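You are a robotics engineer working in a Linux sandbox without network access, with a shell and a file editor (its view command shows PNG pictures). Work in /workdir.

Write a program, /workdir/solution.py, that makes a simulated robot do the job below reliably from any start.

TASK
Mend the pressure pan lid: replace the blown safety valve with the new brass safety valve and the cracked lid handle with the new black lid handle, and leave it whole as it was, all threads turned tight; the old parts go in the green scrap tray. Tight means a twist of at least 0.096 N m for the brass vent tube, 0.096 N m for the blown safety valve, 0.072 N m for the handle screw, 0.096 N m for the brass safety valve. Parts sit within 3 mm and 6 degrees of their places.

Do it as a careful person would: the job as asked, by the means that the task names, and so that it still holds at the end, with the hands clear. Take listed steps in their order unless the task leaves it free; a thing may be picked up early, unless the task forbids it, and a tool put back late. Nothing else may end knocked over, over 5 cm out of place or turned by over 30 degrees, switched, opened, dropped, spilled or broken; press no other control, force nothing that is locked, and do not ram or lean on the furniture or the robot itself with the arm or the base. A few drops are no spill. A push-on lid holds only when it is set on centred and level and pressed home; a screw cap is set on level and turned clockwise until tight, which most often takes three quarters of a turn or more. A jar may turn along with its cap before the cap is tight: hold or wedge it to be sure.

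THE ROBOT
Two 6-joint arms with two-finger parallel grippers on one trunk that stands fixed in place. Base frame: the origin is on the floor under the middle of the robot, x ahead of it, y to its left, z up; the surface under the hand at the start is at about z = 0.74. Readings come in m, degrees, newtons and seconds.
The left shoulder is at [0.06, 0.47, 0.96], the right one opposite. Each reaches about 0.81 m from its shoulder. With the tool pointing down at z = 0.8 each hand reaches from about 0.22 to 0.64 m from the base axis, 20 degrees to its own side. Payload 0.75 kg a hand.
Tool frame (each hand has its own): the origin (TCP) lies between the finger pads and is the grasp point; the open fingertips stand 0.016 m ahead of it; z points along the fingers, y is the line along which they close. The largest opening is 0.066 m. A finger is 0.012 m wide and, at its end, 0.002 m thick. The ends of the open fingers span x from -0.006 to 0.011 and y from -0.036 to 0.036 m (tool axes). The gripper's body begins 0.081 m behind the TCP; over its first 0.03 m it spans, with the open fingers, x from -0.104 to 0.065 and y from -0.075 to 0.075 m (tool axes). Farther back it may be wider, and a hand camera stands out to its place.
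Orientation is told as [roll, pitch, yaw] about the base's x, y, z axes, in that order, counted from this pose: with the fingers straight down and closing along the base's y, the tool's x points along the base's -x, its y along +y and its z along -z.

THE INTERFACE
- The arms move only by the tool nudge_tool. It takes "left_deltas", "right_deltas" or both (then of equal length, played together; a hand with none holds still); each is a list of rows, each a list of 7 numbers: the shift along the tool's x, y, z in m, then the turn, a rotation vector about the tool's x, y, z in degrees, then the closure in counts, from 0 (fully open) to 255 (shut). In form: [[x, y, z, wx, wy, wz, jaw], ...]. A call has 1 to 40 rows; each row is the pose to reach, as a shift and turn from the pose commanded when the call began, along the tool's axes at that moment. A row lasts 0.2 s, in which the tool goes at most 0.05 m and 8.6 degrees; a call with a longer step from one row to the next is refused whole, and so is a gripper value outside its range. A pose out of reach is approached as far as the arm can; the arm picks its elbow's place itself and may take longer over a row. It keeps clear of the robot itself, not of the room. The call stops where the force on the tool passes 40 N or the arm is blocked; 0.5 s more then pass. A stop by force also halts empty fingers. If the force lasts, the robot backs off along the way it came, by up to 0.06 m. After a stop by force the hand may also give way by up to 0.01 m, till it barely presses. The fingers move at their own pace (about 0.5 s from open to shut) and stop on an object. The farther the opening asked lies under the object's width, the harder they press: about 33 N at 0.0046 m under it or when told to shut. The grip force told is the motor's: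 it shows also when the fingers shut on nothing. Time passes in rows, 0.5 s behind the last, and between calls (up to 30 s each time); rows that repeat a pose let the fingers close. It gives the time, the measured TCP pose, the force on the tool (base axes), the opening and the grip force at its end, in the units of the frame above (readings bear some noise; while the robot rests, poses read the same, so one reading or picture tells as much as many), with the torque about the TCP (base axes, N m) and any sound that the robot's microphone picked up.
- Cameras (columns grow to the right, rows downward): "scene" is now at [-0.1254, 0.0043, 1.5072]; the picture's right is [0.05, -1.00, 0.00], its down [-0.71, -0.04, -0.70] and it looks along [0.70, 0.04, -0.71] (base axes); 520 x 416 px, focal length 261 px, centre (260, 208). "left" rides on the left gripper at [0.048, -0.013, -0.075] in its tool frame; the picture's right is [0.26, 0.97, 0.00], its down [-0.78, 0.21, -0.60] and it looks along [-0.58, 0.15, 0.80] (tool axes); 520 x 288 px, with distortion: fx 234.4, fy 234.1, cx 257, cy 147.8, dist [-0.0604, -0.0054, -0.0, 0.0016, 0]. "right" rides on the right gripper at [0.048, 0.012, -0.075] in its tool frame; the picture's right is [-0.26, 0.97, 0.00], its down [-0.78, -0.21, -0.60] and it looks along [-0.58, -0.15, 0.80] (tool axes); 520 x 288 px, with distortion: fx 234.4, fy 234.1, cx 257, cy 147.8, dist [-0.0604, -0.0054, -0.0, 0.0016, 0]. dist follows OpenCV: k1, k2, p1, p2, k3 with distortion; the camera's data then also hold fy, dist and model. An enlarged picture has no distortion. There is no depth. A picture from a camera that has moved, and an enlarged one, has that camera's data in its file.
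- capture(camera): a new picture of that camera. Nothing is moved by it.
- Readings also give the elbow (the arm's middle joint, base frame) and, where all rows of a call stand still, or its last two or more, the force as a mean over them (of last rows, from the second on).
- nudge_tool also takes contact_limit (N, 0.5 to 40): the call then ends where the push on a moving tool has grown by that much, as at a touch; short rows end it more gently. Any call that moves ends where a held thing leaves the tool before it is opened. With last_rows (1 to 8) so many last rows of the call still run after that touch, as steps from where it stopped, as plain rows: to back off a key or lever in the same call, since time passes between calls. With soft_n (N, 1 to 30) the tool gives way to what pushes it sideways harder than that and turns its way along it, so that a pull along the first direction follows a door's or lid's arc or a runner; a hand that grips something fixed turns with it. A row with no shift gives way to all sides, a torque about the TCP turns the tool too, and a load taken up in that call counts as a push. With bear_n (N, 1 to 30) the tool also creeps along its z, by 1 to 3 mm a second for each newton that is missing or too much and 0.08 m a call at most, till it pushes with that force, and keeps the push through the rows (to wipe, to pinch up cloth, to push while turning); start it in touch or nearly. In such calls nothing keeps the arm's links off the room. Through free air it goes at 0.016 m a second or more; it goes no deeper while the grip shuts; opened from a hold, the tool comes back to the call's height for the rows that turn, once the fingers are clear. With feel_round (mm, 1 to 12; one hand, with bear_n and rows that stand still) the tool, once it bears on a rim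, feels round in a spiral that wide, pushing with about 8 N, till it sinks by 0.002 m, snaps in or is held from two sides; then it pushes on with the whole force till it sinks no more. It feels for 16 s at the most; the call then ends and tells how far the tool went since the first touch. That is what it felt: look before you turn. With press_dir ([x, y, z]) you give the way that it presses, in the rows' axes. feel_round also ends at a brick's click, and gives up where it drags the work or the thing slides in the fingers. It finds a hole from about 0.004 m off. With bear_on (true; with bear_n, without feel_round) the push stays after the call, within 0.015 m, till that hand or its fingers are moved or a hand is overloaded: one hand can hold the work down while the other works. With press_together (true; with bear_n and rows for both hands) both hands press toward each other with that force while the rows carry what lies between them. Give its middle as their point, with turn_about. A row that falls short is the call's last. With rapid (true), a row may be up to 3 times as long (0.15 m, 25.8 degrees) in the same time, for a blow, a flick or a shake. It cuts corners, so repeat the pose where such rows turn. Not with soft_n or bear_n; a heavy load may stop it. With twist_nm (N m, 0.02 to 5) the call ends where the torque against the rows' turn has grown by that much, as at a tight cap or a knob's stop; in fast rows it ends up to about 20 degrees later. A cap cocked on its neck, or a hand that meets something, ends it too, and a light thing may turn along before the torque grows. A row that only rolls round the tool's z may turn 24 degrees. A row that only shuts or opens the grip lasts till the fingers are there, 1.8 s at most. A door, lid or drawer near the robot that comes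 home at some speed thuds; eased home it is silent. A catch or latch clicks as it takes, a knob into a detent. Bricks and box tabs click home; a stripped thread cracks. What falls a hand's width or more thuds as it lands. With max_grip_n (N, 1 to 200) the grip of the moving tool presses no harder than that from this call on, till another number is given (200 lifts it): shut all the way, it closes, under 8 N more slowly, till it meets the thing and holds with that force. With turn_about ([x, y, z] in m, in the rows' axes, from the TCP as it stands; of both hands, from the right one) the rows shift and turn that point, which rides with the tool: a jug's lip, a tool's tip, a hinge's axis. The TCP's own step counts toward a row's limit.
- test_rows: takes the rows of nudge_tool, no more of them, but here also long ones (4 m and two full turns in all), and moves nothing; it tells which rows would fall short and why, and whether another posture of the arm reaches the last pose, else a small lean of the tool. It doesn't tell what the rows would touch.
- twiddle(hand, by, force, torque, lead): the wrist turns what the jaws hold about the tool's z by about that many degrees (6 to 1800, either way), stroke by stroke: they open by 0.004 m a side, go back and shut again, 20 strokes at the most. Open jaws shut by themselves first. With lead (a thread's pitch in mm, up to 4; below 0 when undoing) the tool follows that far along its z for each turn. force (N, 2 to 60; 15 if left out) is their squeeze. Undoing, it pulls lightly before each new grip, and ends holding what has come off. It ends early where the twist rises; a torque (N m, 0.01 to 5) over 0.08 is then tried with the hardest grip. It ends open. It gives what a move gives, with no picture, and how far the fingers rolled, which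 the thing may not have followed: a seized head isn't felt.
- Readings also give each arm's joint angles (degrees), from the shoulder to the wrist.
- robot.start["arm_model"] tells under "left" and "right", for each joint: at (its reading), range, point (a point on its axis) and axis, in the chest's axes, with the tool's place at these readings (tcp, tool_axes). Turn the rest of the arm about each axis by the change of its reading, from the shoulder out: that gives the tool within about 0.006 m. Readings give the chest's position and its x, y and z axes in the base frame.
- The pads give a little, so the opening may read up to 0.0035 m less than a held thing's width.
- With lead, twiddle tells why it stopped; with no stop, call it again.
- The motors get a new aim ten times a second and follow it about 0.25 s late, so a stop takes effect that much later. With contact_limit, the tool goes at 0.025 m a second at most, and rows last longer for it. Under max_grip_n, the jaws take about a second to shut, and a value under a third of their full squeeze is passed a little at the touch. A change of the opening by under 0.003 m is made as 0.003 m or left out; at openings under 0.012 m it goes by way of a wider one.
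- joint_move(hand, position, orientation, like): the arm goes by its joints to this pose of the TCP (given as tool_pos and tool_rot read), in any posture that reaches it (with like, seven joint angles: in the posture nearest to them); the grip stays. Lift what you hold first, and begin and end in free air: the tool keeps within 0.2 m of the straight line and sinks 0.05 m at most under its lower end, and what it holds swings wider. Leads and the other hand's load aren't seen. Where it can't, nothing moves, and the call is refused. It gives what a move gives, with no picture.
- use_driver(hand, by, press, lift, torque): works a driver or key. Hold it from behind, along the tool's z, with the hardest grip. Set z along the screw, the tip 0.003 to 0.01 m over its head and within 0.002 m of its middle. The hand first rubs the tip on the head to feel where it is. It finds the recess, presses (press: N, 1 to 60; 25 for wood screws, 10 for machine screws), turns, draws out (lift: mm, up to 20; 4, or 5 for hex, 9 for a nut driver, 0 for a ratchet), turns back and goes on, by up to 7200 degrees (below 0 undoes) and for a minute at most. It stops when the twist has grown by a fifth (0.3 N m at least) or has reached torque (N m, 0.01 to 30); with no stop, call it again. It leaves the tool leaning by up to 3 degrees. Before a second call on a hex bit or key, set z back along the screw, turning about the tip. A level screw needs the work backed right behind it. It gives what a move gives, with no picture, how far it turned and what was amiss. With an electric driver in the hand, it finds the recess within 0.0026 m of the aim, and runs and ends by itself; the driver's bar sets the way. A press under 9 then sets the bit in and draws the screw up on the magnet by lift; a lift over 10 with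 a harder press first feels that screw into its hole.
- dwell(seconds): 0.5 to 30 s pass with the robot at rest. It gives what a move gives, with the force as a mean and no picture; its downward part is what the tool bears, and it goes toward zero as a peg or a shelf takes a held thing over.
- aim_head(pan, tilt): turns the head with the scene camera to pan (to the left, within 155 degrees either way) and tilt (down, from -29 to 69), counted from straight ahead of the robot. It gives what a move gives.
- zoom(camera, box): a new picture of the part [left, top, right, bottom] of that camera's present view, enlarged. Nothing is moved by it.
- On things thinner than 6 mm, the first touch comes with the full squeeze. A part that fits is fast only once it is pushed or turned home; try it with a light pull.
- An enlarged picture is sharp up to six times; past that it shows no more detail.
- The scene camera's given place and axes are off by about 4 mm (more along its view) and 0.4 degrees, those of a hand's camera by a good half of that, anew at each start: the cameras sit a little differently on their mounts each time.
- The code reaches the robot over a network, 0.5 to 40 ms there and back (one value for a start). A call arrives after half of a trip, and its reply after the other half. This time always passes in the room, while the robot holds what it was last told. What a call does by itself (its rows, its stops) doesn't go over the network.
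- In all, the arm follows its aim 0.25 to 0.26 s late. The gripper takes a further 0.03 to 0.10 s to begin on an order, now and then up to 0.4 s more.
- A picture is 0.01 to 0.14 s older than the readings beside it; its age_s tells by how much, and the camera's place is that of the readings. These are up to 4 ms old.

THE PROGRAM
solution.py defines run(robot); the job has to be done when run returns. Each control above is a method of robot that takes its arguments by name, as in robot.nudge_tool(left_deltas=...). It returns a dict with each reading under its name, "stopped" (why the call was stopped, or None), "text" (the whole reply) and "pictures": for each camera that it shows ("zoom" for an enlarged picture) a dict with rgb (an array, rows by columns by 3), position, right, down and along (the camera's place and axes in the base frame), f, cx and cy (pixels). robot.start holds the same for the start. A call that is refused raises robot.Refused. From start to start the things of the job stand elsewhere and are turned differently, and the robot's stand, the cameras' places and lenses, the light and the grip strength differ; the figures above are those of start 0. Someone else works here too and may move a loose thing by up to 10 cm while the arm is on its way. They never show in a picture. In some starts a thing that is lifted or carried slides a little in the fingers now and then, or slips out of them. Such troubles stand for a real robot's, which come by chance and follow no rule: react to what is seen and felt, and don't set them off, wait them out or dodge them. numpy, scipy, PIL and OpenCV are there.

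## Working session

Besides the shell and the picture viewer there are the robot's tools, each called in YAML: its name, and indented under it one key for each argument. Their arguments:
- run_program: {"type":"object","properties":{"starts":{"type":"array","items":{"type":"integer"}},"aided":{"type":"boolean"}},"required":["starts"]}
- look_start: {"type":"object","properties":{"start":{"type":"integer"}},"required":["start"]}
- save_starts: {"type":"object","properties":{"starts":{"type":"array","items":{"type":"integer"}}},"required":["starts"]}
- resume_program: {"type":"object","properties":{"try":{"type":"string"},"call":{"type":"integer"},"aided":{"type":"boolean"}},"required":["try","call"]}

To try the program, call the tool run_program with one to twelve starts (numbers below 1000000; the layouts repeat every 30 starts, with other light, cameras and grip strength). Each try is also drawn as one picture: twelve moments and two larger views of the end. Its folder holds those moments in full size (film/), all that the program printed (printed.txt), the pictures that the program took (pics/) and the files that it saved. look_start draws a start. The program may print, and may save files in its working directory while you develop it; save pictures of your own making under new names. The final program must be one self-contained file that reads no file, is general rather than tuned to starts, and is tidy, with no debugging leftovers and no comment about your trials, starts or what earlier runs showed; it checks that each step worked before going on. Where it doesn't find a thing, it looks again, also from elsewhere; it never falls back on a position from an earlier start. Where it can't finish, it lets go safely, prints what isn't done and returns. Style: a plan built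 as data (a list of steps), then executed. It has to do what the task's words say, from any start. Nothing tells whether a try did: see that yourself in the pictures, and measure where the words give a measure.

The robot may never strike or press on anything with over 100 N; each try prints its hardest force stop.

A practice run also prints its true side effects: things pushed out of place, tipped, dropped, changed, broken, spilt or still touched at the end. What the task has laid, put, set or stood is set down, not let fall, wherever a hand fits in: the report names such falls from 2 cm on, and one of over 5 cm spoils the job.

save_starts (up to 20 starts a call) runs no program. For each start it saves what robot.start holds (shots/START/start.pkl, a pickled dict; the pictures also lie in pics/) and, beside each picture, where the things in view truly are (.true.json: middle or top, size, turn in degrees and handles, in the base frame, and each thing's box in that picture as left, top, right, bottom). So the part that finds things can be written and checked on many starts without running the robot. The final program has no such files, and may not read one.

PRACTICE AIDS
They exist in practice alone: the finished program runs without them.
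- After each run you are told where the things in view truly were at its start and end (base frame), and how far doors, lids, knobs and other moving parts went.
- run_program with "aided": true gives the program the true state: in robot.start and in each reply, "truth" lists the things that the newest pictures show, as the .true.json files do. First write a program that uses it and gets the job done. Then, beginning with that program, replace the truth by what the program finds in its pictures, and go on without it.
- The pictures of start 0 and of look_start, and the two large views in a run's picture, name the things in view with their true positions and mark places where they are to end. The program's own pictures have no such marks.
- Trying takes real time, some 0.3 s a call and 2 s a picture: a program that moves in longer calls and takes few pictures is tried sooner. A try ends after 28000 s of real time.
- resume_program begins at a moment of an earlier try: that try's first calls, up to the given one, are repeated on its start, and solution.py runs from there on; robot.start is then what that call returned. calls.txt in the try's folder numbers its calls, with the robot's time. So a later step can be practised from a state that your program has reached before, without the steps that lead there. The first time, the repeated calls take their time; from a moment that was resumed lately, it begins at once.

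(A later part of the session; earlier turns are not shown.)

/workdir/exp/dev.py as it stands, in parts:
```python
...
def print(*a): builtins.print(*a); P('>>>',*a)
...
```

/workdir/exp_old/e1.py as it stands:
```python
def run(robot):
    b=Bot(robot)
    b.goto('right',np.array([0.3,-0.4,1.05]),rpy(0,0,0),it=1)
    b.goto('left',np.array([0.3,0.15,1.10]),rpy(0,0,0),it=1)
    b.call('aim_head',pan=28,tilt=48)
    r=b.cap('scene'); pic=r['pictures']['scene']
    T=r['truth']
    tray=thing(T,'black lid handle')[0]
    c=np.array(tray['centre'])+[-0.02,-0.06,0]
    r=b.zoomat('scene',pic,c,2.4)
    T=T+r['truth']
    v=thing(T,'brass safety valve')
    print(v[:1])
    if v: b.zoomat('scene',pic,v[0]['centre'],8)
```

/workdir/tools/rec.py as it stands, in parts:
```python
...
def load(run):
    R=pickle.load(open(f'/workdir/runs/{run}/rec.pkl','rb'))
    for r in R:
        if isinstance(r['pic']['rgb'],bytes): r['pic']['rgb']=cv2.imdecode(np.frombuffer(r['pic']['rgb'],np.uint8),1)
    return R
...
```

```bash
cd /workdir && cat src/70_handling.py src/80_job.py src/90_plan.py
```

```text
# ---------------------------------------------------------------- picking up and putting down

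Choice = namedtuple("Choice", "cost grip opening seat")
SPIRAL = [(0, 0, 0)] * 2 + [(r * np.cos(a), r * np.sin(a), 0) for r, n in ((0.9 * MM, 5), (1.9 * MM, 8))
                            for a in np.arange(n) * 2 * np.pi / n]


def leaning(tool):
    """What it costs to lean the hand so far."""
    lean, sideways = np.degrees(np.arccos(np.clip(-tool[2, 2], -1, 1))), np.degrees(np.arcsin(min(abs(tool[2, 1]), 1)))
    return (lean / 22) ** 2 + (sideways / 9) ** 2 if lean < 56 else np.inf


def crowding(arm, tool, width, solids, own):
    """What it costs to close or open the fingers on a thing there, and the opening to use."""
    best = np.inf, None
    if clearance(solids + own, carry(tool, hand_points(width + 2.5 * MM)), MM) < 0.2 * MM:
        return best
    strain = arm.strain(tool)
    for side, extra in ((7 * MM, 0.0), (3 * MM, 1.0)):
        opening = max(width + 2 * side, 0.014)
        points = carry(tool, hand_points(opening))
        if strain + extra < best[0] and clearance(solids + own, points, MM) > 0.2 * MM:
            room = min(clearance(solids, points + height * MM * UP, 6 * MM) for height in (4, 11, 20, 35))
            if room > MM:
                best = min(best, (strain + extra + ((6 * MM - room) / (2.5 * MM)) ** 2, opening), key=lambda b: b[0])
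    return best


class Hands(Bench):
    """Takes things from wherever they lie to wherever they are to go."""

    def choose(self, arm, thing, place, spot):
        """The grip that suits best both to take a thing at a place and to put it at a spot, or None."""
        solids, model = self.solids(thing), [part for part in self.whole(thing)[1] if part.blocks]
        places = [place] + [spot.place(seat) for seat in spot.seats]
        owns, ranked, picks = [moved(model, where) for where in places], [], {}
        for index, grip in enumerate(thing.kind.grips):
            cost = grip.cost + leaning(place @ grip.tool)
            if cost < np.inf:
                ranked += [(cost + leaning(places[k] @ grip.tool), index, k) for k in range(1, len(places))]
        best = Choice(30.0, None, None, None)
        for cost, index, k in sorted(ranked):
            if cost > best.cost - 0.3:
                break
            grip = thing.kind.grips[index]
            if index not in picks:
                picks[index] = crowding(arm, place @ grip.tool, grip.width, solids, owns[0])
            cost += picks[index][0]
            if cost < best.cost - 0.3:
                cost += crowding(arm, places[k] @ grip.tool, grip.width, solids, owns[k])[0]
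                best = min(best, Choice(cost, grip, picks[index][1], spot.seats[k - 1]), key=lambda c: c.cost)
        return best if best.grip else None

    def choose_seat(self, arm, thing, spot):
        """The seat of a spot that suits best for a thing as it is held, or None."""
        solids, options = self.solids(), []
        for seat in spot.seats:
            tool = spot.place(seat) @ inv(thing.seat)
            if leaning(tool) < np.inf:
                cost, opening = crowding(arm, shift(0, 0, 1.5 * MM) @ tool, arm.opening + 1.5 * MM, solids, [])
                options.append(Choice(cost + leaning(tool) + gap(arm.place, tool)[1] / 180, None, opening, seat))
        return min((choice for choice in options if choice.cost < 30), key=lambda c: c.cost, default=None)

    def approach(self, arm, thing, tool, opening, slacks=AT_REST):
        """Bring the open fingers round a thing, looking on the way. `tool` gives their newest goal."""
        top = carry(thing.place, thing.kind.points)
        top = top[np.linalg.norm((top - carry(tool(), TIP))[:, :2], axis=1) < 0.03, 2].max()
        over = top - carry(tool(), TIP)[2] + 6 * MM
        self.travel(arm, shift(0, 0, over + 0.025) @ tool(), opening)
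        self.examine(arm, thing, slacks)
        arm.move(shift(0, 0, over + 2 * MM) @ tool(), pace=0.008)
        for _ in range(3):
            arm.settle(shift(0, 0, over) @ tool())
            self.examine(arm, thing, slacks)
            if np.linalg.norm(arm.miss(tool(), TIP)[:2]) < 2.5 * MM:
                break
        self.descend(arm, tool())

    def descend(self, arm, goal):
        level = carry(goal, TIP)[2]
        if arm.height() > level + 3 * MM:
            arm.line_up(goal, within=0.5 * MM)
            arm.plumb(level + 2 * MM)
        arm.line_up(goal, sinking=True)
        arm.sink(level, spare=0.0)

    def seize(self, arm, thing, choice):
        self.approach(arm, thing, lambda: thing.place @ choice.grip.tool, choice.opening)
        if not -6 * MM < arm.grip(0.0) - choice.grip.width < 3 * MM or arm.opening < 0.5 * MM:
            self.withdraw(arm, choice.opening)
            raise Trouble(f"the fingers missed the {thing.name}")

    def withdraw(self, arm, opening):
        arm.grip(opening)
        arm.plumb(arm.height() + 0.018)

    def take(self, arm, thing, choice):
        self.seize(arm, thing, choice)
        holder, place, across = thing.holder, thing.place, carry(arm.place, (0, 0, 0.01))
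        line = arm.place[:3, 1]
        thing.put(arm, pose(line * (line @ (across - carry(place @ choice.grip.tool, (0, 0, 0.01))))) @ place)
        thing.wound = 0.0
        if holder:
            holder.stray = NUDGED
        arm.plumb(arm.height() + 0.022)
        self.check_hold(arm, thing)

    def check_hold(self, arm, thing, views=None):
        """See how a thing sits in the fingers."""
        if arm.opening < 0.5 * MM:
            raise Trouble(f"the {thing.name} has slipped out of the fingers")
        if not self.refit(arm, views or arm.views(thing.focus, thing.kind.spans[-1]), thing, IN_HAND):
            raise Trouble(f"the {thing.name} has shifted in the fingers")

    def lookout(self, arm, thing, above, target):
        """A pose near `above` from which a held thing hides little of its target."""
        marks = target + MM * np.array([(x, y, 0.5) for x in range(-16, 17, 8) for y in range(-16, 17, 8)])
        points, solids, options = self.outline(arm), self.solids(), []
        ahead, aside = np.cross(above[:3, 1], -UP), above[:3, 1] * (1, 1, 0)
        for x, y in product((0, -0.022), (0, -0.035, 0.035)):
            tool = pose(x * ahead + y * aside) @ above
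            arm.lens.camera = tool @ arm.mount
            shown = arm.lens.inside(arm.lens.project(marks), 12) & ~hidden(
                arm.lens.eye, marks, [(hand(arm.opening), tool), (thing.kind.model, tool @ thing.seat)], MM)
            if clearance(solids, carry(tool, points), 0.01) > 8 * MM:
                options.append((shown.mean() - np.hypot(x, y) * 4 - 0.05 * arm.strain(tool), tool))
        return max(options, key=lambda option: option[0], default=(0, above))[1]

    def put(self, arm, thing, spot, choice):
        """Set a held thing down, or into its hole, and let go."""
        base, seat, depth = spot.holder, choice.seat, spot.depth

        def goal(height):
            return shift(0, 0, height) @ spot.place(seat) @ inv(thing.seat)

        def foot():
            return carry(thing.seat, thing.kind.foot)

        def mouth():
            return carry(spot.place(seat), thing.kind.foot) + depth * UP

        self.travel(arm, self.lookout(arm, thing, goal(depth + 0.035), mouth()))
        if base and not self.sight(arm, arm.views(mouth(), 0.16, 0.06), base, mouth()):
            raise Lost(base)
        self.check_hold(arm, thing)
        self.travel(arm, goal(depth + 0.022))
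        arm.move(goal(depth + 7 * MM), pace=0.006)
        for nudge in SPIRAL:
            arm.settle(goal(depth + 3.5 * MM), foot())
            for _ in range(3 if base is self.lid or depth else 0):
                views = arm.views(carry(arm.place, foot()), *thing.kind.spans)
                if base:
                    self.sight(arm, views, base, mouth())
                self.check_hold(arm, thing, views[::-1])
                if np.abs(arm.miss(goal(depth + 3.5 * MM), foot()) / ([2 * MM] * 3 + [2.5] * 3)).max() < 1:
                    break
                arm.settle(goal(depth + 3.5 * MM), foot())
            arm.line_up(pose(nudge) @ goal(depth), foot(), sinking=True)
            entry = min(depth, 4 * MM)
            if arm.sink(mouth()[2] - (entry or 0.7 * MM), foot()) < (entry - 1.6 * MM if depth else 4 * MM):
                if depth > entry:
                    arm.plumb(mouth()[2] - depth + MM, foot())
                if not depth or arm.sink(mouth()[2] - depth, foot(), spare=1.5 * MM) < max(2 * MM, depth / 3):
                    break
            arm.plumb(mouth()[2] + 3.5 * MM, foot())
        else:
            raise Trouble(f"the {thing.name} does not go into its place")
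        arm.bear(2)
        thing.put(base, pose(carry(spot.place(seat), thing.kind.foot) - carry(arm.place, foot())) @ thing.place
                  if depth else pose(UP * (mouth()[2] - arm.height(foot()))) @ thing.place)
        self.withdraw(arm, choice.opening)
        if base:
            base.stray = NUDGED
        self.examine(arm, thing)

    def stopovers(self, thing, arms, spot):
        """Spots to take a new grip at, first those where a thing lies most nearly as it has to end."""
        wanted = spot.place(spot.seats[0])[2, :3]
        if thing.kind.thread and wanted[2] > 0.9 and spot.holder is self.lid:
            yield self.rack(thing)
        for rest in sorted(thing.kind.rests, key=lambda rest: angle_between(rest[2, :3], wanted)):
            for seat in self.free_seats(thing, None, rest, arms):
                yield Spot(None, [seat])

    def rack(self, thing):
        """The first hole of the rack that is free and takes a screw or valve."""
        holes = RACK_HOLES[2:] if thing.kind is VALVES else RACK_HOLES[1::-1]
        others = [other.focus for other in self.known(thing)
                  if other.kind.thread and other.holder not in self.arms]
        x = max((x * MM for x, _ in holes),
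                key=lambda x: min([0.012] + [np.linalg.norm(carry(self.tray.place, (x, 0, 0.02)) - p) for p in others]))
        depth = min(-thing.kind.foot[2], (RACK_TOP - 4) * MM)
        height = RACK_TOP * MM - depth - thing.kind.foot[2]
        return Spot(self.tray, [flat(x, 0, height, heading) for heading in range(0, 360, 30)], depth)

    def next_leg(self, thing, arm, spot, choose):
        """Which hand takes a thing where next on its way to a spot. `choose` tells how a leg can be done."""
        direct, fallback = choose(arm, spot), None
        if direct:
            return arm, spot, direct
        for helper in (arm, self.other(arm)):
            if helper.distance(thing.focus) < 0.72:
                for stop in self.stopovers(thing, {helper, arm}, spot):
                    choice = choose(helper, stop)
                    if choice and self.choose(arm, thing, stop.place(choice.seat), spot):
                        return helper, stop, choice
                    fallback = fallback or choice and (helper, stop, choice)
        if not fallback:
            raise Trouble(f"no hand finds a way to take the {thing.name} there")
        return fallback

    def bring(self, thing, arm, spot):
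        """Take a thing to a spot, with a stop to turn it or to change hands where that is needed."""
        for _ in range(5):
            if thing.holder not in self.arms:
                viewer = min(self.arms, key=lambda one: one.distance(thing.focus) - 0.12 * (one is arm))
                if gap(viewer.place, pose(thing.focus))[0] > 0.06 or thing.viewer is not viewer:
                    self.visit(viewer, thing)
                helper, _, choice = self.next_leg(thing, arm, spot, lambda one, stop: self.choose(one, thing, thing.place, stop))
                if helper is not viewer:
                    self.visit(helper, thing)
                self.take(helper, thing, choice)
            helper, stop, choice = self.next_leg(thing, arm, spot,
                                                 lambda one, stop: thing.holder is one and self.choose_seat(one, thing, stop))
            self.put(helper, thing, stop, choice)
            if stop is spot:
                return
        raise Trouble(f"the {thing.name} could not be turned the right way up")

    def drag_lid(self, goal):
        """Slide the lid along the table."""
        arm, lid = self.left, self.lid
        choice = self.choose(arm, lid, lid.place, Spot(None, [goal]))
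        if not choice:
            raise Trouble("the lid is out of reach")
        self.seize(arm, lid, choice)
        hold = inv(arm.place) @ lid.place
        try:
            arm.move(shift(0, 0, MM) @ goal @ inv(hold), pace=0.006, turn_pace=1.5)
            arm.bear()
        finally:
            there = arm.place @ hold
            lid.seat = pose(carry(there, lid.kind.focus) * (1, 1, 0) + TABLE * UP) @ spin(yaw_of(there)) @ pose(
                -lid.kind.focus * (1, 1, 0))
            lid.stray = (3 * MM, 3.0)
            self.withdraw(arm, choice.opening)
        self.examine(arm, lid)

    def can_slide(self, goal):
        """Whether the lid has room to slide to a place."""
        shadow = np.vstack([samples(LID[:1], 0.02), samples(HANDLE, 0.02)]) * (1, 1, 0) + 9 * MM * UP
        solids = self.solids(self.lid)
        rooms = [self.room(carry(between(self.lid.place, goal, share), shadow), solids, True).min()
                 for share in np.linspace(0, 1, 5)]
        return min(rooms) > min(0.018, rooms[0] - 2 * MM)


# ---------------------------------------------------------------- the steps of the job

class Job(Hands):
    """Each step first sees what is left of it to do, so that it can be tried again."""

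    home = None

    def survey(self):
        for arm in self.arms:
            if not arm.calibrated:
                arm.calibrate()
        for base in self.bases:
            if base.seat is None:
                self.locate(base)
        self.map_table()
        self.visit(self.left, self.tray)
        if self.things["new valve"].seat is None:
            self.search(self.things["new valve"])

    def recover(self):
        """After a setback: free the hands of what they don't hold, and find what has gone astray."""
        for arm in self.arms:
            thing = self.held(arm)
            if thing and arm.grip(0.0) < 0.5 * MM:
                thing.put(None, thing.place)
                thing.lost = True
            elif not thing and arm.height() < TABLE + 0.1:
                arm.bear()
                self.withdraw(arm, max(arm.opening + 6 * MM, 0.014) if arm.jaw == SHUT else None)
        for thing in self.things.values():
            if thing.lost:
                self.locate(thing) if thing in self.bases else self.search(thing)

    def pull_in(self):
        """Slide the lid to where the left hand can stand upright over its screws."""
        arm, lid = self.left, self.lid
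        self.visit(arm, lid)
        self.home = lid.place if self.home is None else self.home

        def beyond(place):
            return max(arm.distance(carry(place, post.seat[:3, 3])) for post in (OUTER, VENT)) - 0.52

        def cost(place):
            far = self.right.distance(carry(place, (0.175, 0, 0))) - 0.58
            return (gap(place, lid.place)[0] / 0.1 + (gap(place, lid.place)[1] / 30) ** 2
                    + (max(beyond(place), 0) / 0.01) ** 2 + (max(far, 0) / 0.04) ** 2)

        if beyond(lid.place) > 0.018:
            options = [shift(x * MM, y * MM) @ lid.place @ spin(turned)
                       for x, y, turned in product(range(-160, 21, 10), range(-60, 161, 10), range(-24, 25, 8))]
            self.drag_lid(next(place for place in sorted(options, key=cost) if self.can_slide(place)))
            if beyond(lid.place) > 0.035:
                raise Trouble("the lid is still too far away")

    def put_back(self):
        """Slide the lid to where it stood."""
        distance, angle = gap(self.lid.place, self.home)
        if (distance > 0.015 or angle > 8) and self.can_slide(self.home):
            self.drag_lid(self.home)

    def store(self, part, side, tray):
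        """Set a part down in a tray."""
        arm, tray = getattr(self, side), self.things[tray]
        if part.holder is not tray:
            self.bring(part, arm, Spot(tray, self.free_seats(part, tray, part.kind.rests[0], [arm])))

    def shelve(self, part):
        """Stand a screw in the rack."""
        if part.holder is not self.tray or part.seat[2, 2] < 0.95:
            self.bring(part, self.left, self.rack(part))

    def misfit(self, part):
        """How far the screw holes of the handle or the guard lie from their places on the lid."""
        holes = np.array([INNER.seat[:3, 3], OUTER.seat[:3, 3]])
        return np.linalg.norm(carry(part.seat, holes) - holes, axis=1).max() if part.holder is self.lid else np.inf

    def mount(self, part, depth, within):
        """Put the handle or the guard in its place on the lid."""
        if self.misfit(part) > within * MM:
            self.bring(part, self.left, Spot(self.lid, [np.eye(4)], depth * MM))
        if self.misfit(part) > within * MM:
            raise Trouble(f"the {part.name} does not sit in its place")

    def stands(self, part, post):
        off = part.seat[:3, 3] - post.seat[:3, 3]
        return (part.holder is self.lid and np.linalg.norm(off[:2]) < 2.5 * MM and part.seat[2, 2] > 0.97
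                and off[2] < part.kind.thread.length + 3.5 * MM)

    def insert(self, part, post):
        """Stand a screw or valve in its hole, on the start of its thread."""
        if not self.stands(part, post):
            seat = shift(0, 0, part.kind.thread.length) @ post.seat
            self.bring(part, self.left, Spot(self.lid, [seat @ spin(heading) for heading in range(0, 360, 30)],
                                             -part.kind.foot[2] - part.kind.thread.length))
        if not self.stands(part, post):
            raise Trouble(f"the {part.name} does not stand in its hole")

    # ------------------------------------------------------------ turning

    def engage(self, part, post, sign):
        """Have the open fingers round a screw or valve. Gives the roll at which to grip it for a stroke."""
        arm, thread = self.left, part.kind.thread
        slacks = [((0.5 * MM, 0.5 * MM, 1.5 * MM), (2, 2, 13 if thread.period else 0.1))]

        def tool():
            return self.lid.place @ post.tool

        fresh = gap(arm.place, tool())[0] > 8 * MM
        if fresh:
            self.approach(arm, part, tool, thread.opening, slacks)
        else:
            self.examine(arm, part, slacks)
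            miss = arm.miss(tool(), TIP)
            fresh = np.linalg.norm(miss[:2]) > MM or abs(miss[2]) > 1.5 * MM or abs(miss[5]) > 3
            if fresh:
                arm.plumb(carry(tool(), TIP)[2] + 3 * MM)
                arm.settle(shift(0, 0, 2.5 * MM) @ tool())
                self.descend(arm, tool())
        if fresh and thread.rest:
            arm.sink(carry(tool(), TIP)[2] - MM, spare=1.5 * MM)
        arm.bear(thread.rest)
        start = -0.4 * sign * post.half
        if thread.period:
            return start + wrap(yaw_of(arm.place) - yaw_of(part.place) - start, thread.period)
        return -sign * post.half

    def wind(self, part, post, degrees):
        """Note that a part has been turned clockwise by so much."""
        thread, wound = part.kind.thread, part.wound + degrees
        height = np.clip(part.seat[2, 3] - post.seat[2, 3] - degrees / 360 * thread.pitch, 0, thread.length)
        part.seat, part.wound = shift(0, 0, height) @ post.seat @ spin(yaw_of(part.seat) - degrees), wound
        self.lid.stray = NUDGED

    def spin_on(self, part, post, degrees):
        """Turn a part that runs easily by about so many degrees clockwise."""
        sign, end = np.sign(degrees), part.wound + degrees
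        while sign * (end - part.wound) > 0:
            count = int(min(np.ceil(abs(end - part.wound) / (2 * post.half)), 14))
            starts = [self.engage(part, post, sign)] + [-sign * post.half] * (count - 1)
            self.left.strokes(starts, sign * post.half)
            self.wind(part, post, sum(sign * post.half - start for start in starts))

    def wrench(self, part, post, sign, **options):
        """One slow stroke with the lid pressed down. Tells whether it was stopped, and how far the lid came along."""
        arm, thread, start = self.left, part.kind.thread, self.engage(part, post, sign)
        heading = yaw_of(self.lid.place)
        arm.roll(start)
        if not 5 * MM < arm.grip(0.0) < thread.opening - 3 * MM:
            self.withdraw(arm, thread.opening)
            raise Lost(part)
        arm.bear(thread.press)
        before = yaw_of(arm.place)
        stopped = arm.roll(sign * post.half - start, pace=5.0, **options)
        self.wind(part, post, wrap(before - yaw_of(arm.place)))
        arm.bear(thread.rest)
        arm.grip(thread.opening)
        self.lid.stray = (2 * MM, 0.5 * post.half)
        self.examine(arm, self.lid)
        along = wrap(heading - yaw_of(self.lid.place))
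        self.wind(part, post, -along)
        arm.roll(wrap(yaw_of(arm.place) - yaw_of(self.lid.place @ post.tool)))
        return bool(stopped), sign * along

    def is_free(self, part, post):
        """Lift a part a little, and see whether the lid stays behind."""
        arm, lid, thread = self.left, self.lid, part.kind.thread
        arm.roll(self.engage(part, post, 0))
        if arm.grip(0.0) < 5 * MM:
            self.withdraw(arm, thread.opening)
            raise Lost(part)
        start = arm.place
        arm.plumb(arm.height() + (2.5 if thread.period else 5) * MM)
        riders, model = self.whole(lid, part)
        views, others = arm.views(part.focus, 0.06), self.hiders(arm, part.focus, lid, *riders)
        scores = [fit(views, model, place, doubts(0.4 * MM, 0.7), post.seat[:3, 3], others, 0.5 * MM).score
                  for place in (lid.place, pose(UP * (arm.place - start)[2, 3]) @ lid.place)]
        arm.plumb(carry(start, TIP)[2])
        arm.bear()
        self.withdraw(arm, thread.opening)
        lid.stray = NUDGED
        return scores[0] > scores[1]

    def undo(self, part, post):
        """Unscrew a part till it stands loose in its hole."""
        if not self.stands(part, post):
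            return
        full = 360 * part.kind.thread.length / part.kind.thread.pitch
        for _ in range(6):
            if part.wound < -50:
                break
            self.wrench(part, post, -1)
        self.spin_on(part, post, min(-1.08 * full - 60 - part.wound, -300))
        if not self.is_free(part, post):
            raise Trouble(f"the {part.name} is not free yet")

    def run_down(self, part, post):
        """Screw a part in till shortly before its seat."""
        full = 360 * part.kind.thread.length / part.kind.thread.pitch
        if part.wound < full - 150:
            self.spin_on(part, post, full - 150 - part.wound)

    def tighten(self, part, post):
        """Turn a part till it has stopped the wrist, or taken the lid along, twice in a row."""
        firm = 0
        for _ in range(int(600 / post.half)):
            stopped, along = self.wrench(part, post, 1, twist_nm=part.kind.thread.twist)
            firm = firm + 1 if stopped or along > 8 else 0
            if firm == 2:
                part.seat = post.seat @ spin(yaw_of(part.seat))
                return self.withdraw(self.left, part.kind.thread.opening)
        raise Trouble(f"the {part.name} does not get tight")


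# ---------------------------------------------------------------- the plan

Step = namedtuple("Step", "text skill part details", defaults=(None, ()))
PLAN = [
    Step("find the things", Job.survey),
    Step("pull the lid within reach", Job.pull_in),
    Step("undo the outer screw", Job.undo, "outer screw", (OUTER,)),
    Step("undo the inner screw", Job.undo, "inner screw", (INNER,)),
    Step("stand the inner screw in the rack", Job.shelve, "inner screw"),
    Step("stand the outer screw in the rack", Job.shelve, "outer screw"),
    Step("lay the guard in the repair tray", Job.store, "guard", ("left", "repair tray")),
    Step("lay the cracked handle in the scrap tray", Job.store, "cracked handle", ("right", "scrap tray")),
    Step("undo the blown valve", Job.undo, "blown valve", (VENT,)),
    Step("put the blown valve in the scrap tray", Job.store, "blown valve", ("right", "scrap tray")),
    Step("stand the new valve in its hole", Job.insert, "new valve", (VENT,)),
    Step("screw the new valve in", Job.run_down, "new valve", (VENT,)),
    Step("tighten the new valve", Job.tighten, "new valve", (VENT,)),
    Step("put the new handle on", Job.mount, "new handle", (5.4, 2.0)),
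    Step("put the guard on", Job.mount, "guard", (0.0, 1.3)),
    Step("stand the outer screw in its hole", Job.insert, "outer screw", (OUTER,)),
    Step("stand the inner screw in its hole", Job.insert, "inner screw", (INNER,)),
    Step("screw the inner screw in", Job.run_down, "inner screw", (INNER,)),
    Step("screw the outer screw in", Job.run_down, "outer screw", (OUTER,)),
    Step("tighten the outer screw", Job.tighten, "outer screw", (OUTER,)),
    Step("tighten the inner screw", Job.tighten, "inner screw", (INNER,)),
    Step("slide the lid back", Job.put_back),
]
TRIES = 6


def execute(job, plan):
    """Work through the steps, each with several tries. Gives those that are left."""
    left, setbacks, shaken = list(plan), Counter(), False
    while left and setbacks[left[0].text] < TRIES:
        step = left[0]
        try:
            if shaken:
                job.recover()
            step.skill(job, *([job.things[step.part]] if step.part else []), *step.details)
            left, shaken = left[1:], False
        except (Trouble, job.link.robot.Refused) as trouble:
            print(f"Setback in '{step.text}': {trouble}")
            setbacks[step.text] += 1
            shaken = True
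    return left


def run(robot):
    job = Job(robot)
    left = execute(job, PLAN)
    for arm in job.arms:
        job.park(arm)
    print("Not done: " + "; ".join(step.text for step in left) if left else "The lid is mended.")
```

```bash
cd /workdir && cat exp/dev.py exp/truth.py exp/opt.py mk.sh res.sh tools/lg.sh tools/rp.py
```

```text
# ======== dev only
import pickle,time as _time,traceback,base64,builtins
np.set_printoptions(precision=1,suppress=True,linewidth=200)
CALLS=[]; PICS={}; LOOKS=[]; STATES={}; TRUTH={}; BASE=[0]; JOB=[None]; T0=_time.time(); LOG=open('log.txt','w')
def N(): return BASE[0]+len(CALLS)
def P(*a): builtins.print('#%d'%N(),*a,file=LOG); LOG.flush()
def print(*a): builtins.print(*a); P('>>>',*a)
def tw(a,b,about=(0,0,0)): return twist_of(inv(a)@b,np.array(about,float))*[1e3,1e3,1e3,1,1,1]
def note(truth):
    for t in truth or []:
        if 'centre' in t and not(t['name']=='pressure pan lid' and t['centre'][2]>0.84):
            TRUTH.setdefault(t['name'],{})
    for name in {t['name'] for t in truth or [] if 'centre' in t}:
        TRUTH[name]=(N(),[t for t in truth if t['name']==name and 'centre' in t])
TRUE_NAME={'lid':'pressure pan lid','repair tray':'repair tray','scrap tray':'green scrap tray','cracked handle':'cracked lid handle','guard':'steel hand guard','inner screw':'handle screw','outer screw':'handle screw','blown valve':'blown safety valve','new valve':'brass safety valve','new handle':'black lid handle','screwdriver':'cross screwdriver'}
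def true_of(thing):
    n,ts=TRUTH.get(TRUE_NAME[thing.name]) or (0,[])
    if not ts or N()-n>4: return ''
    pts=carry(thing.place,np.vstack([p.points for p in thing.kind.model])); mid=(pts.min(0)+pts.max(0))/2
    t=min(ts,key=lambda t:np.linalg.norm(np.array(t['centre'])-mid))
    return 'TRUE %s y%d t%d'%(' '.join('%d'%round(x*1e3) for x in t['centre']),t['yaw'],t['tilt'])
_call=Link.call
def _spy(s,control,**k):
    try: r=_call(s,control,**k)
    except s.robot.Refused as e: P('REFUSED',control,e); raise
    CALLS.append(dict(control=control,args=k,reply={a:v for a,v in r.items() if a not in('pictures','text')}))
    note(r.get('truth'))
    if r.get('stopped'): P('STOPPED',r['stopped'])
    extra=[l for l in r.get('text','').split('\n') if any(w in l for w in('sound','heard','microph'))]
    if extra: P('SOUND',extra)
    for c,p in r.get('pictures',{}).items():
        if control in('capture','zoom'):
            p['id']=N(); PICS[N()]=dict(p,rgb=cv2.imencode('.jpg',np.asarray(p['rgb']),[cv2.IMWRITE_JPEG_QUALITY,96,cv2.IMWRITE_JPEG_SAMPLING_FACTOR,cv2.IMWRITE_JPEG_SAMPLING_FACTOR_444])[1].tobytes(),cam=k['camera'])
    return r
Link.call=_spy
_vi=View.__init__
def _v(s,picture,camera=None): _vi(s,picture,camera); s.id=picture.get('id')
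View.__init__=_v
def ref(x): return None if x is None else getattr(x,'side',None) or x.name
ARMF=('offsets','doubt','learnt_at','mount','jaw','aim','touching','calibrated')
def state(job):
    return pickle.dumps(dict(call=N(),now={k:v for k,v in job.link.now.items() if k not in('pictures','text','truth','arm_model')},
        arms=[{n:getattr(a,n) for n in ARMF} for a in job.arms],
        things={n:{k:(ref(v) if k in('holder','viewer') else v) for k,v in t.__dict__.items() if k!='kind'} for n,t in job.things.items()},
        job={k:v for k,v in job.__dict__.items() if isinstance(v,(np.ndarray,float,int,str,tuple)) and k not in('arms','bases')}))
def restore(job,blob,now=False):
    S=pickle.loads(blob); by=lambda n: None if n is None else job.things.get(n) or getattr(job,n)
    if now: job.link.now=S['now']
    for a,d in zip(job.arms,S['arms']): a.__dict__.update(d); a.read()
    for n,d in S['things'].items(): job.things[n].__dict__.update({k:(by(v) if k in('holder','viewer') else v) for k,v in d.items()})
    job.__dict__.update(S['job']); return S
def begin_of(robot):
    st={k:v for k,v in robot.start.items() if k not in('pictures','text')}
    st['pictures']={c:dict(p,rgb=np.zeros_like(np.asarray(p['rgb']))[...,:1].astype(bool).astype(np.uint8)) for c,p in robot.start['pictures'].items()}
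    for p in st['pictures'].values(): p['shape']=p.pop('rgb').shape[:2]
    return st
def with_pictures(st):
    return dict(st,pictures={c:dict(p,rgb=np.zeros((*p['shape'],3),np.uint8)) for c,p in st['pictures'].items()})
BEGIN={}
def dump():
    pickle.dump(dict(calls=CALLS,base=BASE[0],looks=LOOKS,states=STATES,begin=BEGIN),open('calls.pkl','wb')); pickle.dump(PICS,open('pics.pkl','wb'))
LAST=[None]
_fa=find_any
def find_any(*a):
    out=_fa(*a); LAST[0]=(out[0].score,out[0].count,out[1]); return out
_sight=Bench.sight
def _s(s,arm,views,base,point,without=None):
    LOOKS.append(dict(n=N(),f='sight',state=state(s),arm=arm.side,views=[(v.id,v.camera) for v in views],thing=base.name,point=point,without=ref(without)))
    old=inv(arm.place)@base.place; about=carry(inv(base.place),point); t=_time.time()
    ok=_sight(s,arm,views,base,point,without); LOOKS[-1].update(after=state(s),score=LAST[0][0])
    P('  sight',arm.side[0],base.name,'%.2f n%d w%d'%LAST[0],tw(old,inv(arm.place)@base.place,about),'offs',arm.offsets,'at %d %d y%.1f'%(*(base.place[:2,3]*1e3).round(),yaw_of(base.place)),true_of(base),'%.1fs'%(_time.time()-t)); return ok
Bench.sight=_s
_refit=Bench.refit
def _r(s,arm,views,thing,slacks):
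    LOOKS.append(dict(n=N(),f='refit',state=state(s),arm=arm.side,views=[(v.id,v.camera) for v in views],thing=thing.name,slacks=slacks))
    old=thing.place; ok=_refit(s,arm,views,thing,slacks); LOOKS[-1].update(after=state(s),score=LAST[0][0])
    fr=arm.place if thing.holder is arm else thing.holder.place if thing.holder else np.eye(4)
    P('  refit',arm.side[0],thing.name,'%.2f n%d w%d'%LAST[0],'moved',twist_of(inv(fr)@thing.place@inv(old)@fr,carry(inv(fr)@old,thing.kind.focus))*[1e3,1e3,1e3,1,1,1],'on',ref(thing.holder),thing.seat[:3,3]*1e3,'y%d t%d'%(yaw_of(thing.seat),angle_between(thing.place[:3,2],UP)),true_of(thing)); return ok
Bench.refit=_r
def logged(cls,name,fmt):
    f=getattr(cls,name)
    def g(s,*a,**k):
        n=N(); out=f(s,*a,**k); P(*fmt(s,out,N()-n,*a,**k)); return out
    setattr(cls,name,g)
logged(Arm,'settle',lambda s,o,n,goal,point=TIP,**k:('    settle',n,s.miss(goal,point)*[1e3,1e3,1e3,1,1,1]))
logged(Arm,'line_up',lambda s,o,n,goal,point=TIP,**k:('    line_up',n,s.miss(goal,point)*[1e3,1e3,1e3,1,1,1]))
logged(Arm,'plumb',lambda s,o,n,level,point=TIP:('    plumb off %.1f'%((s.height(point)-level)*1e3),'F',s.force))
logged(Arm,'sink',lambda s,o,n,level,point=TIP,**k:('    sink',n,'left %.1f'%(o*1e3),'xyz',carry(s.place,point)*1e3,'F',s.force))
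logged(Arm,'grip',lambda s,o,n,opening:('    grip',s.side[0],opening,'%.1f'%(o*1e3),s.link.now[s.side+'_grip_force']))
logged(Arm,'bear',lambda s,o,n,newtons=0:('    bear',newtons,'xyz',carry(s.place,TIP)*1e3,'F',s.force))
logged(Arm,'roll',lambda s,o,n,degrees,pace=23.5,**k:('    roll %.1f'%degrees,k,'q %.1f'%s.joints[5],'T %.3f'%s.torque,'op %.1f'%(s.opening*1e3)))
logged(Arm,'strokes',lambda s,o,n,starts,end:('    strokes',len(starts),'%.0f'%starts[0],end,'xyz',carry(s.place,TIP)*1e3,'F',s.force))
logged(Arm,'calibrate',lambda s,o,n:('calibrated',s.side,s.mount[:3,3]*1e3))
logged(Bench,'travel',lambda s,o,n,arm,goal,opening=None:('   travel',arm.side[0],n,'to',carry(goal,TIP)*1e3,'miss',arm.miss(goal,TIP)*[1e3,1e3,1e3,1,1,1]))
logged(Job,'wrench',lambda s,o,n,part,post,sign,**k:('  wrench',o[0],'along %.1f'%o[1],'wound %d'%part.wound))
logged(Job,'is_free',lambda s,o,n,part,post:('  is_free',o))
def lean(T): return round(angle_between(T[:3,2],-UP))
_seize=Hands.seize
def _sz(s,arm,thing,c):
    T=thing.place@c.grip.tool; P(' TAKE',arm.side,thing.name,'cost %.1f'%c.cost,'lean',lean(T),'open',round(c.opening*1e3),'tip',carry(c.grip.tool,TIP)*1e3,'q',arm.posture(T).round()); _seize(s,arm,thing,c)
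Hands.seize=_sz
_put=Hands.put
def _pt(s,arm,thing,spot,c):
    T=spot.place(c.seat)@inv(thing.seat); P(' PUT',arm.side,thing.name,ref(spot.holder),c.seat[:3,3]*1e3,round(yaw_of(c.seat)),'cost %.1f'%c.cost,'lean',lean(T),'open',round(c.opening*1e3),'q',arm.posture(T).round()); _put(s,arm,thing,spot,c)
Hands.put=_pt
class Halt(Exception): pass
STOP_AT=[None]; MAX_SETBACKS=[99]; DEADLINE=[1e9]
def traced(i,step):
    def skill(job,*a):
        if i==STOP_AT[0] or _time.time()-T0>DEADLINE[0]: raise Halt()
        STATES.setdefault(i,state(job)); P('STEP',i,step.text,'t',job.link.now['t'],'real',round(_time.time()-T0))
        try: step.skill(job,*a)
        except Trouble:
            STATES['t%d'%N()]=state(job); MAX_SETBACKS[0]-=1; dump()
            if MAX_SETBACKS[0]<0: P(traceback.format_exc(limit=-3)); raise Halt()
            raise
    return step._replace(skill=skill)
SAVED=None; FIRST=[0]
def run(robot):
    if SAVED: 
        robot.start.update({k:v for k,v in with_pictures(SAVED['begin']).items() if k in('arm_model','chest position','chest axes','pictures')})
    BEGIN.update(SAVED['begin'] if SAVED else begin_of(robot)); note(robot.start.get('truth'))
    job=JOB[0]=Job(robot)
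    if SAVED: BASE[0]=restore(job,SAVED['state'])['call']
    try:
        extra(job)
        left=execute(job,[traced(i,s) for i,s in enumerate(PLAN)][FIRST[0]:])
        for arm in job.arms: job.park(arm)
        print('left:',[s.text for s in left][:1],'real',round(_time.time()-T0))
    except Halt: print('halted; real',round(_time.time()-T0))
    except Exception: print(traceback.format_exc(limit=-3))
    finally: STATES['end']=state(job); dump()
def extra(job): pass

def _true(name): return TRUTH[name][1][0]
def _scene(job):
    for a in job.arms: job.park(a)
    if not hasattr(job,'wide'):
        job.link.call('aim_head',pan=10,tilt=52); job.wide=View(job.link.picture('scene'))
def locate(s,b):
    _scene(s); s.wide=View(s.link.picture('scene'))
    if b is s.lid:
        w=_true('small whistle weight'); l=[t for t in TRUTH['pressure pan lid'][1] if t['centre'][2]<0.84][0]; b.seat=flat(*w['centre'][:2],TABLE,l['yaw'])
    elif b is s.tray: t=_true('repair tray'); b.seat=flat(*t['centre'][:2],TABLE,wrap(t['yaw']+90,180))
    else: t=_true('green scrap tray'); b.seat=flat(*t['centre'][:2],TABLE,wrap(t['yaw']+90,180))
    s.link.enlarged('scene',s.wide,carry(b.seat,(0.06*(b is s.lid),0,0.02)),0.36); P('located',b.name,b.seat[:3,3],yaw_of(b.seat))
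    b.seat=shift(0.004,-0.003)@b.seat@spin(1); b.lost=False; b.viewer=None
def map_table(s):
    x=s.tray.place[0,3]; s.edges=np.array([[-1,0,x-0.215],[0,1,-s.tray.place[1,3]-0.22],[1,0,-x-0.2]])
    for p in product((0.33,0.56),(0.18,0.38,0.58)): s.link.enlarged('scene',s.wide,np.r_[p,TABLE],0.26)
def search(s,t):
    name=TRUE_NAME[t.name]
    if N()-TRUTH[name][0]>3: _scene(s); s.link.picture('scene')
    others=[o.focus for o in s.known(t) if TRUE_NAME[o.name]==name]
    v=max(TRUTH[name][1],key=lambda v:min([np.linalg.norm(v['centre']-o) for o in others]+[1])); P('search',t.name,v)
    c=np.array(v['centre']); arm=min(s.arms,key=lambda a:a.distance(c)-0.1*(a is s.left))
    for side in (0,70):
        s.travel(arm,s.vantage(arm,c,0.075,side),0.06); V=arm.views(c,0.2,0.1,0.05); LOOKS.append(dict(n=N(),f='search',state=state(s),arm=arm.side,views=[(x.id,x.camera) for x in V],thing=t.name,true=v))
    pts=np.vstack([p.points for p in t.kind.model]); mid=(pts.min(0)+pts.max(0))/2
    tilts=[turn((0,0,v['yaw']+a))@turn((0,v['tilt'],0))@turn((0,0,b)) for a in (range(0,360,15) if v['tilt']>10 else [0]) for b in ((0,30) if t.kind is VALVES else (0,90,180,270) if not t.kind.thread else (0,))]
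    trials=[pose(c-R@mid,R) for R in tilts]; o=s.hiders(arm,c,t)
    fits=[fit(V[1:],t.kind.model,p,doubts((0.008,0.008,0.008),8),mid,o,1.5*MM) for _,p in seek(V[2 if t.kind.thread else 0],t.kind.model,trials,0.018,mid,o,0.6*MM,keep=6)]
    f=max(fits,key=lambda f:f.score); P('found',[round(f.score,2) for f in fits],carry(f.place,mid)*1e3,angle_between(f.place[:3,2],UP))
    t.put(None,f.place); t.lost=False; t.viewer=arm; t.seen=True
Job.locate=locate; Job.map_table=map_table; Job.search=search
STOP_AT[0]=None; MAX_SETBACKS[0]=2; DEADLINE[0]=4000
#!/bin/bash
cat src/*.py exp/dev.py "$@" > solution.py; python3 -c "import ast;ast.parse(open('solution.py').read())"
#!/bin/bash
# res.sh run key first files...   builds solution.py with the saved state embedded
run=$1; key=$2; first=$3; shift; shift; shift
python3 - "$run" "$key" "$first" <<'PY'
import pickle,sys,base64
D=pickle.load(open(f'/workdir/runs/{sys.argv[1]}/calls.pkl','rb')); S=D['states']
k=sys.argv[2]; k=int(k) if k.isdigit() else k
print('resume at call',pickle.loads(S[k])['call'])
open('/workdir/exp/blob.py','w').write('SAVED=pickle.loads(base64.b64decode(%r))\nFIRST[0]=%d\n'%(base64.b64encode(pickle.dumps(dict(state=S[k],begin=D['begin']))),int(sys.argv[3])))
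PY
./mk.sh exp/blob.py "$@"
#!/bin/bash
# lg.sh run from to [grep -v pattern]
awk -v a=$2 -v b=$3 '{n=substr($1,2)+0; if(n>=a && n<=b && substr($1,1,1)=="#") print}' runs/$1/log.txt | grep -Ev "${4:-^\$}" | sed -E 's/offs \[[^]]*\] //; s/ +/ /g; s/\[ /[/g; s/ \]/]/g; s/ [0-9.]+s$//' | cut -c1-170
"""Offline replay. from rp import *; R=Run('024_start5'); R.show(n)"""
import glob,sys,pickle,time,os
os.makedirs('/tmp/rp',exist_ok=True); _cwd=os.getcwd(); os.chdir('/tmp/rp')
for f in sorted(glob.glob('/workdir/src/*.py'))+['/workdir/exp/dev.py','/workdir/tools/draw.py']: exec(compile(open(f).read(),f,'exec'))
os.chdir(_cwd)
print=builtins.print
QUIET=[False]
def P(*a):
    if not QUIET[0]: builtins.print(*a)
class FakeRobot:
    class Refused(Exception): pass
    def __init__(s,start): s.start=start
class Run:
    def __init__(s,name):
        s.D=pickle.load(open(f'/workdir/runs/{name}/calls.pkl','rb')); s.pics=pickle.load(open(f'/workdir/runs/{name}/pics.pkl','rb'))
        s.job=Job(FakeRobot(with_pictures(s.D['begin']))); s.looks=s.D['looks']
    def call(s,n): return s.D['calls'][n-1-s.D['base']]
    def picture(s,n):
        p=s.pics[n]; return dict(p,rgb=cv2.imdecode(np.frombuffer(p['rgb'],np.uint8),1))
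    def look(s,n,f=None,k=0): return [l for l in s.looks if l['n']==n and f in(None,l['f'])][k]
    def at(s,l,after=False):
        restore(s.job,l['after' if after and 'after' in l else 'state'],True); arm=getattr(s.job,l['arm'])
        return arm,[View(s.picture(i),arm.place@arm.mount) for i,_ in l['views']]
    def drawn(s,n,sc=1.5,raw=False,which=None):
        l=[l for l in s.looks if l['n']==n][-1]; arm,views=s.at(l,True); out=[]
        for v in (views if which is None else [views[which]]):
            bodies=[(t.kind.model,t.place) for t in s.job.known()]
            out.append(cv2.resize(v.rgb[...,::-1],None,fx=sc,fy=sc,interpolation=cv2.INTER_CUBIC) if raw else overlay(v,bodies+[(fingers(arm.opening),arm.place)],[arm.in_view()],sc))
        return out
def save(name,ims,cols=2):
    h=max(i.shape[0] for i in ims); w=max(i.shape[1] for i in ims); rows=-(-len(ims)//cols); out=np.zeros((rows*h,cols*w,3),np.uint8)
    for k,i in enumerate(ims): out[k//cols*h:k//cols*h+i.shape[0],k%cols*w:k%cols*w+i.shape[1]]=i
    cv2.imwrite(f'/workdir/view/{name}.png',out)
```

```bash
cd /workdir && cat exp/e1.py; cat runs/026_start1/printed.txt | head -30; ls runs/026_start1; wc runs/026_start1/log.txt; head -c 2500 runs/026_start1/log.txt
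```

```text
def extra(job):
    arm=job.left; rng=np.random.default_rng(0); OUT=[]
    goal=pose((0.39,0.12,0.90),turn((0,0,-90))@DOWNWARD); arm.move(goal); arm.bear()
    cmd=arm.aim.copy(); base=cmd.copy()
    def note(tag): OUT.append((tag,cmd-base,arm.joints-base,arm.reading('joint angles')[JOINTS]-base,arm.force,job.link.now['t'],_time.time()))
    def go(aims,tag):
        nonlocal cmd
        back=inv(arm.chain.forward(cmd)); rows=[]
        for a in aims: T=back@arm.chain.forward(a); rows.append([float(x) for x in (*T[:3,3],*turn_of(T[:3,:3]),0)])
        r=job.link.call('nudge_tool',left_deltas=rows); cmd=aims[-1].copy(); note(tag)
    def jm(q,tag):
        nonlocal cmd
        T=arm.chain.forward(q); rot=Rotation.from_matrix(T[:3,:3]@DOWNWARD).as_euler('xyz',degrees=True)
        r=job.link.call('joint_move',hand='left',position=[float(x) for x in T[:3,3]],orientation=[float(x) for x in rot],like=[float(x) for x in np.insert(q,2,0)])
        if not any(o[0]==tag for o in OUT): P(r['text'][:300])
        cmd=q.copy(); note(tag)
    e=np.eye(6)
    for tag in ('flush','joint'):
        x=np.zeros(6)
        for k in range(30):
            old=x.copy(); x[3:5]=0.8*x[3:5]+rng.normal(0,0.22,2); t=base+x
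            if tag=='flush': go([t+2*s*e[5] for s in (1,-1,1,-1,1,-1,1,-1,0,0)],tag)
            if tag=='joint': jm(t,tag)
    for tag in ('ramp4','ramp3','ramp1','ramp2'):
        j=int(tag[-1]); top=2.4 if j==1 else 1.2
        for v in list(np.arange(0,top,top/12))+list(np.arange(top,-0.01,-top/12)): jm(base+v*e[j],tag)
    pickle.dump(OUT,open('out.pkl','wb')); raise Halt()
halted; real 125
calls.pkl
calls.txt
film
film.png
log.txt
out.pkl
pics
pics.pkl
printed.txt
solution.py
  52  202 1610 runs/026_start1/log.txt
#2     bear 0 xyz [389.1 119.3 883.8] F [ 1.9 -2.5 -0.3]
#33 t: 81.4
left_tool_pos: [0.3886, 0.1199, 0.899]
left_tool_rot: [-0.4, -0.1, -90.3]
left_wrist_force: [1.7, -0.9, 2.8]
left_torque: [0.07, 0.15, -0.03]
left_opening: 0.066
left_grip_force: 0.0
left_joint angles: [46.7, 28.8, 0.0, 79.8, 0.3, 71.7, -43.7]
left_elbow: [0.1951, 0.3272, 1.194]
right_tool_p
#63 t: 103.3
left_tool_pos: [0.3869, 0.122, 0.895]
left_tool_rot: [-0.9, 0.7, -90.2]
left_wrist_force: [-2.9, 2.8, -0.4]
left_torque: [-0.06, -0.01, -0.01]
left_opening: 0.066
left_grip_force: 0.1
left_joint angles: [46.7, 29.1, 0.0, 80.1, 0.2, 72.0, -43.5]
left_elbow: [0.1959, 0.3259, 1.193]
right_tool
#88 t: 121.4
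left_tool_pos: [0.3861, 0.1221, 0.8941]
left_tool_rot: [-1.1, 0.8, -90.2]
left_wrist_force: [-2.6, 3.2, -0.3]
left_torque: [0.04, -0.07, -0.02]
left_opening: 0.066
left_grip_force: 0.1
left_joint angles: [46.7, 29.2, 0.0, 80.1, 0.3, 72.1, -43.6]
left_elbow: [0.1959, 0.3259, 1.193]
right_too
#113 t: 139.6
left_tool_pos: [0.3864, 0.1215, 0.8936]
left_tool_rot: [-1.1, 0.7, -90.1]
left_wrist_force: [-3.9, 3.4, -0.8]
left_torque: [-0.13, -0.07, 0.02]
left_opening: 0.066
left_grip_force: 0.1
left_joint angles: [46.7, 29.3, 0.0, 80.0, 0.4, 72.0, -43.5]
left_elbow: [0.1961, 0.3251, 1.193]
right_too
#138 t: 157.7
left_tool_pos: [0.3857, 0.1231, 0.8835]
left_tool_rot: [-1.8, 1.7, -90.2]
left_wrist_force: [4.5, -3.8, -3.4]
left_torque: [-0.06, -0.03, -0.01]
left_opening: 0.066
left_grip_force: 0.1
left_joint angles: [46.7, 30.5, 0.0, 80.1, 0.1, 71.9, -43.6]
left_elbow: [0.1991, 0.322, 1.1879]
right_to
#162 >>> halted; real 125
```

```bash
cd /workdir && python3 - <<'E'
import pickle,numpy as np
np.set_printoptions(precision=2,suppress=True,linewidth=200)
O=pickle.load(open('runs/026_start1/out.pkl','rb'))
for tag in ('joint','ramp4','ramp3','ramp1','ramp2'):
    print(tag)
    R=[o for o in O if o[0]==tag]
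    if tag=='joint':
        for o in R: print(o[1][3:5],o[2][3:5],end=' | ')
        print()
    else:
        j=int(tag[-1]); print(np.array([o[1][j] for o in R])); print(np.array([o[2][j] for o in R])); print('others',np.array([np.delete(o[2],j) for o in R]).std(0))
E
```

```text
joint
[-0.1  -0.26] [ 0.15 -0.16] | [ 0.31 -0.31] [ 0.15 -0.2 ] | [ 0.32 -0.31] [ 0.08 -0.3 ] | [0.6  0.04] [ 0.3  -0.28] | [ 0.62 -0.45] [ 0.53 -0.11] | [ 0.51 -0.21] [ 0.53 -0.13] | [ 0.63 -0.3 ] [ 0.53 -0.15] | [ 0.9  -0.53] [ 0.67 -0.45] | [ 0.58 -0.22] [ 0.68 -0.48] | [0.47 0.26] [0.69 0.12] | [0.42 0.07] [0.62 0.17] | [ 0.25 -0.18] [0.32 0.1 ] | [-0.08 -0.01] [0.32 0.11] | [0.06 0.28] [0.32 0.07] | [-0.11  0.59] [0.11 0.62] | [-0.15  0.82] [0.11 0.6 ] | [-0.22  0.5 ] [0.04 0.68] | [-0.12  0.62] [0.04 0.67] | [-0.06  0.37] [0.04 0.65] | [-0.34 -0.01] [-0.05  0.24] | [-0.16  0.21] [0.03 0.14] | [-0.17 -0.07] [0.03 0.13] | [ 0.06 -0.34] [-0.06 -0.23] | [-0.11 -0.13] [0.1  0.04] | [-0.58 -0.02] [-0.35  0.04] | [-0.59  0.01] [-0.35  0.04] | [-0.49  0.05] [-0.35  0.04] | [-0.24 -0.13] [-0.35  0.03] | [0.12 0.06] [-0.2   0.02] | [0.28 0.3 ] [0.25 0.16] | 
ramp4
[0.  0.1 0.2 0.3 0.4 0.5 0.6 0.7 0.8 0.9 1.  1.1 1.2 1.1 1.  0.9 0.8 0.7 0.6 0.5 0.4 0.3 0.2 0.1 0. ]
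[0.2  0.21 0.2  0.17 0.35 0.44 0.43 0.4  0.44 0.51 0.5  0.89 0.89 0.86 1.21 1.06 1.07 0.97 0.98 0.83 0.84 0.85 0.28 0.27 0.28]
others [0.02 0.03 0.05 0.08 0.05]
ramp3
[ 0.   0.1  0.2  0.3  0.4  0.5  0.6  0.7  0.8  0.9  1.   1.1  1.2  1.1  1.   0.9  0.8  0.7  0.6  0.5  0.4  0.3  0.2  0.1 -0. ]
[0.03 0.1  0.1  0.1  0.1  0.1  0.55 0.62 0.62 0.7  0.7  0.85 0.85 0.85 0.85 0.85 0.85 0.85 0.85 0.48 0.48 0.48 0.48 0.48 0.18]
others [0.02 0.05 0.05 0.09 0.07]
ramp1
[ 0.   0.2  0.4  0.6  0.8  1.   1.2  1.4  1.6  1.8  2.   2.2  2.4  2.2  2.   1.8  1.6  1.4  1.2  1.   0.8  0.6  0.4  0.2 -0. ]
[0.82 0.82 0.84 0.82 0.94 1.27 1.42 1.66 2.07 2.23 2.21 2.41 2.68 2.86 2.86 2.9  2.89 2.86 2.88 2.85 2.8  2.77 2.6  2.2  2.  ]
others [0.02 0.04 0.1  0.16 0.07]
ramp2
[0.  0.1 0.2 0.3 0.4 0.5 0.6 0.7 0.8 0.9 1.  1.1 1.2 1.1 1.  0.9 0.8 0.7 0.6 0.5 0.4 0.3 0.2 0.1 0. ]
[0.32 0.38 0.38 0.44 0.46 0.48 0.73 1.01 1.05 1.09 1.17 1.37 1.46 1.55 1.53 1.48 1.35 1.27 1.25 1.24 1.11 1.17 0.84 0.84 0.68]
others [0.02 0.14 0.04 0.15 0.06]
```

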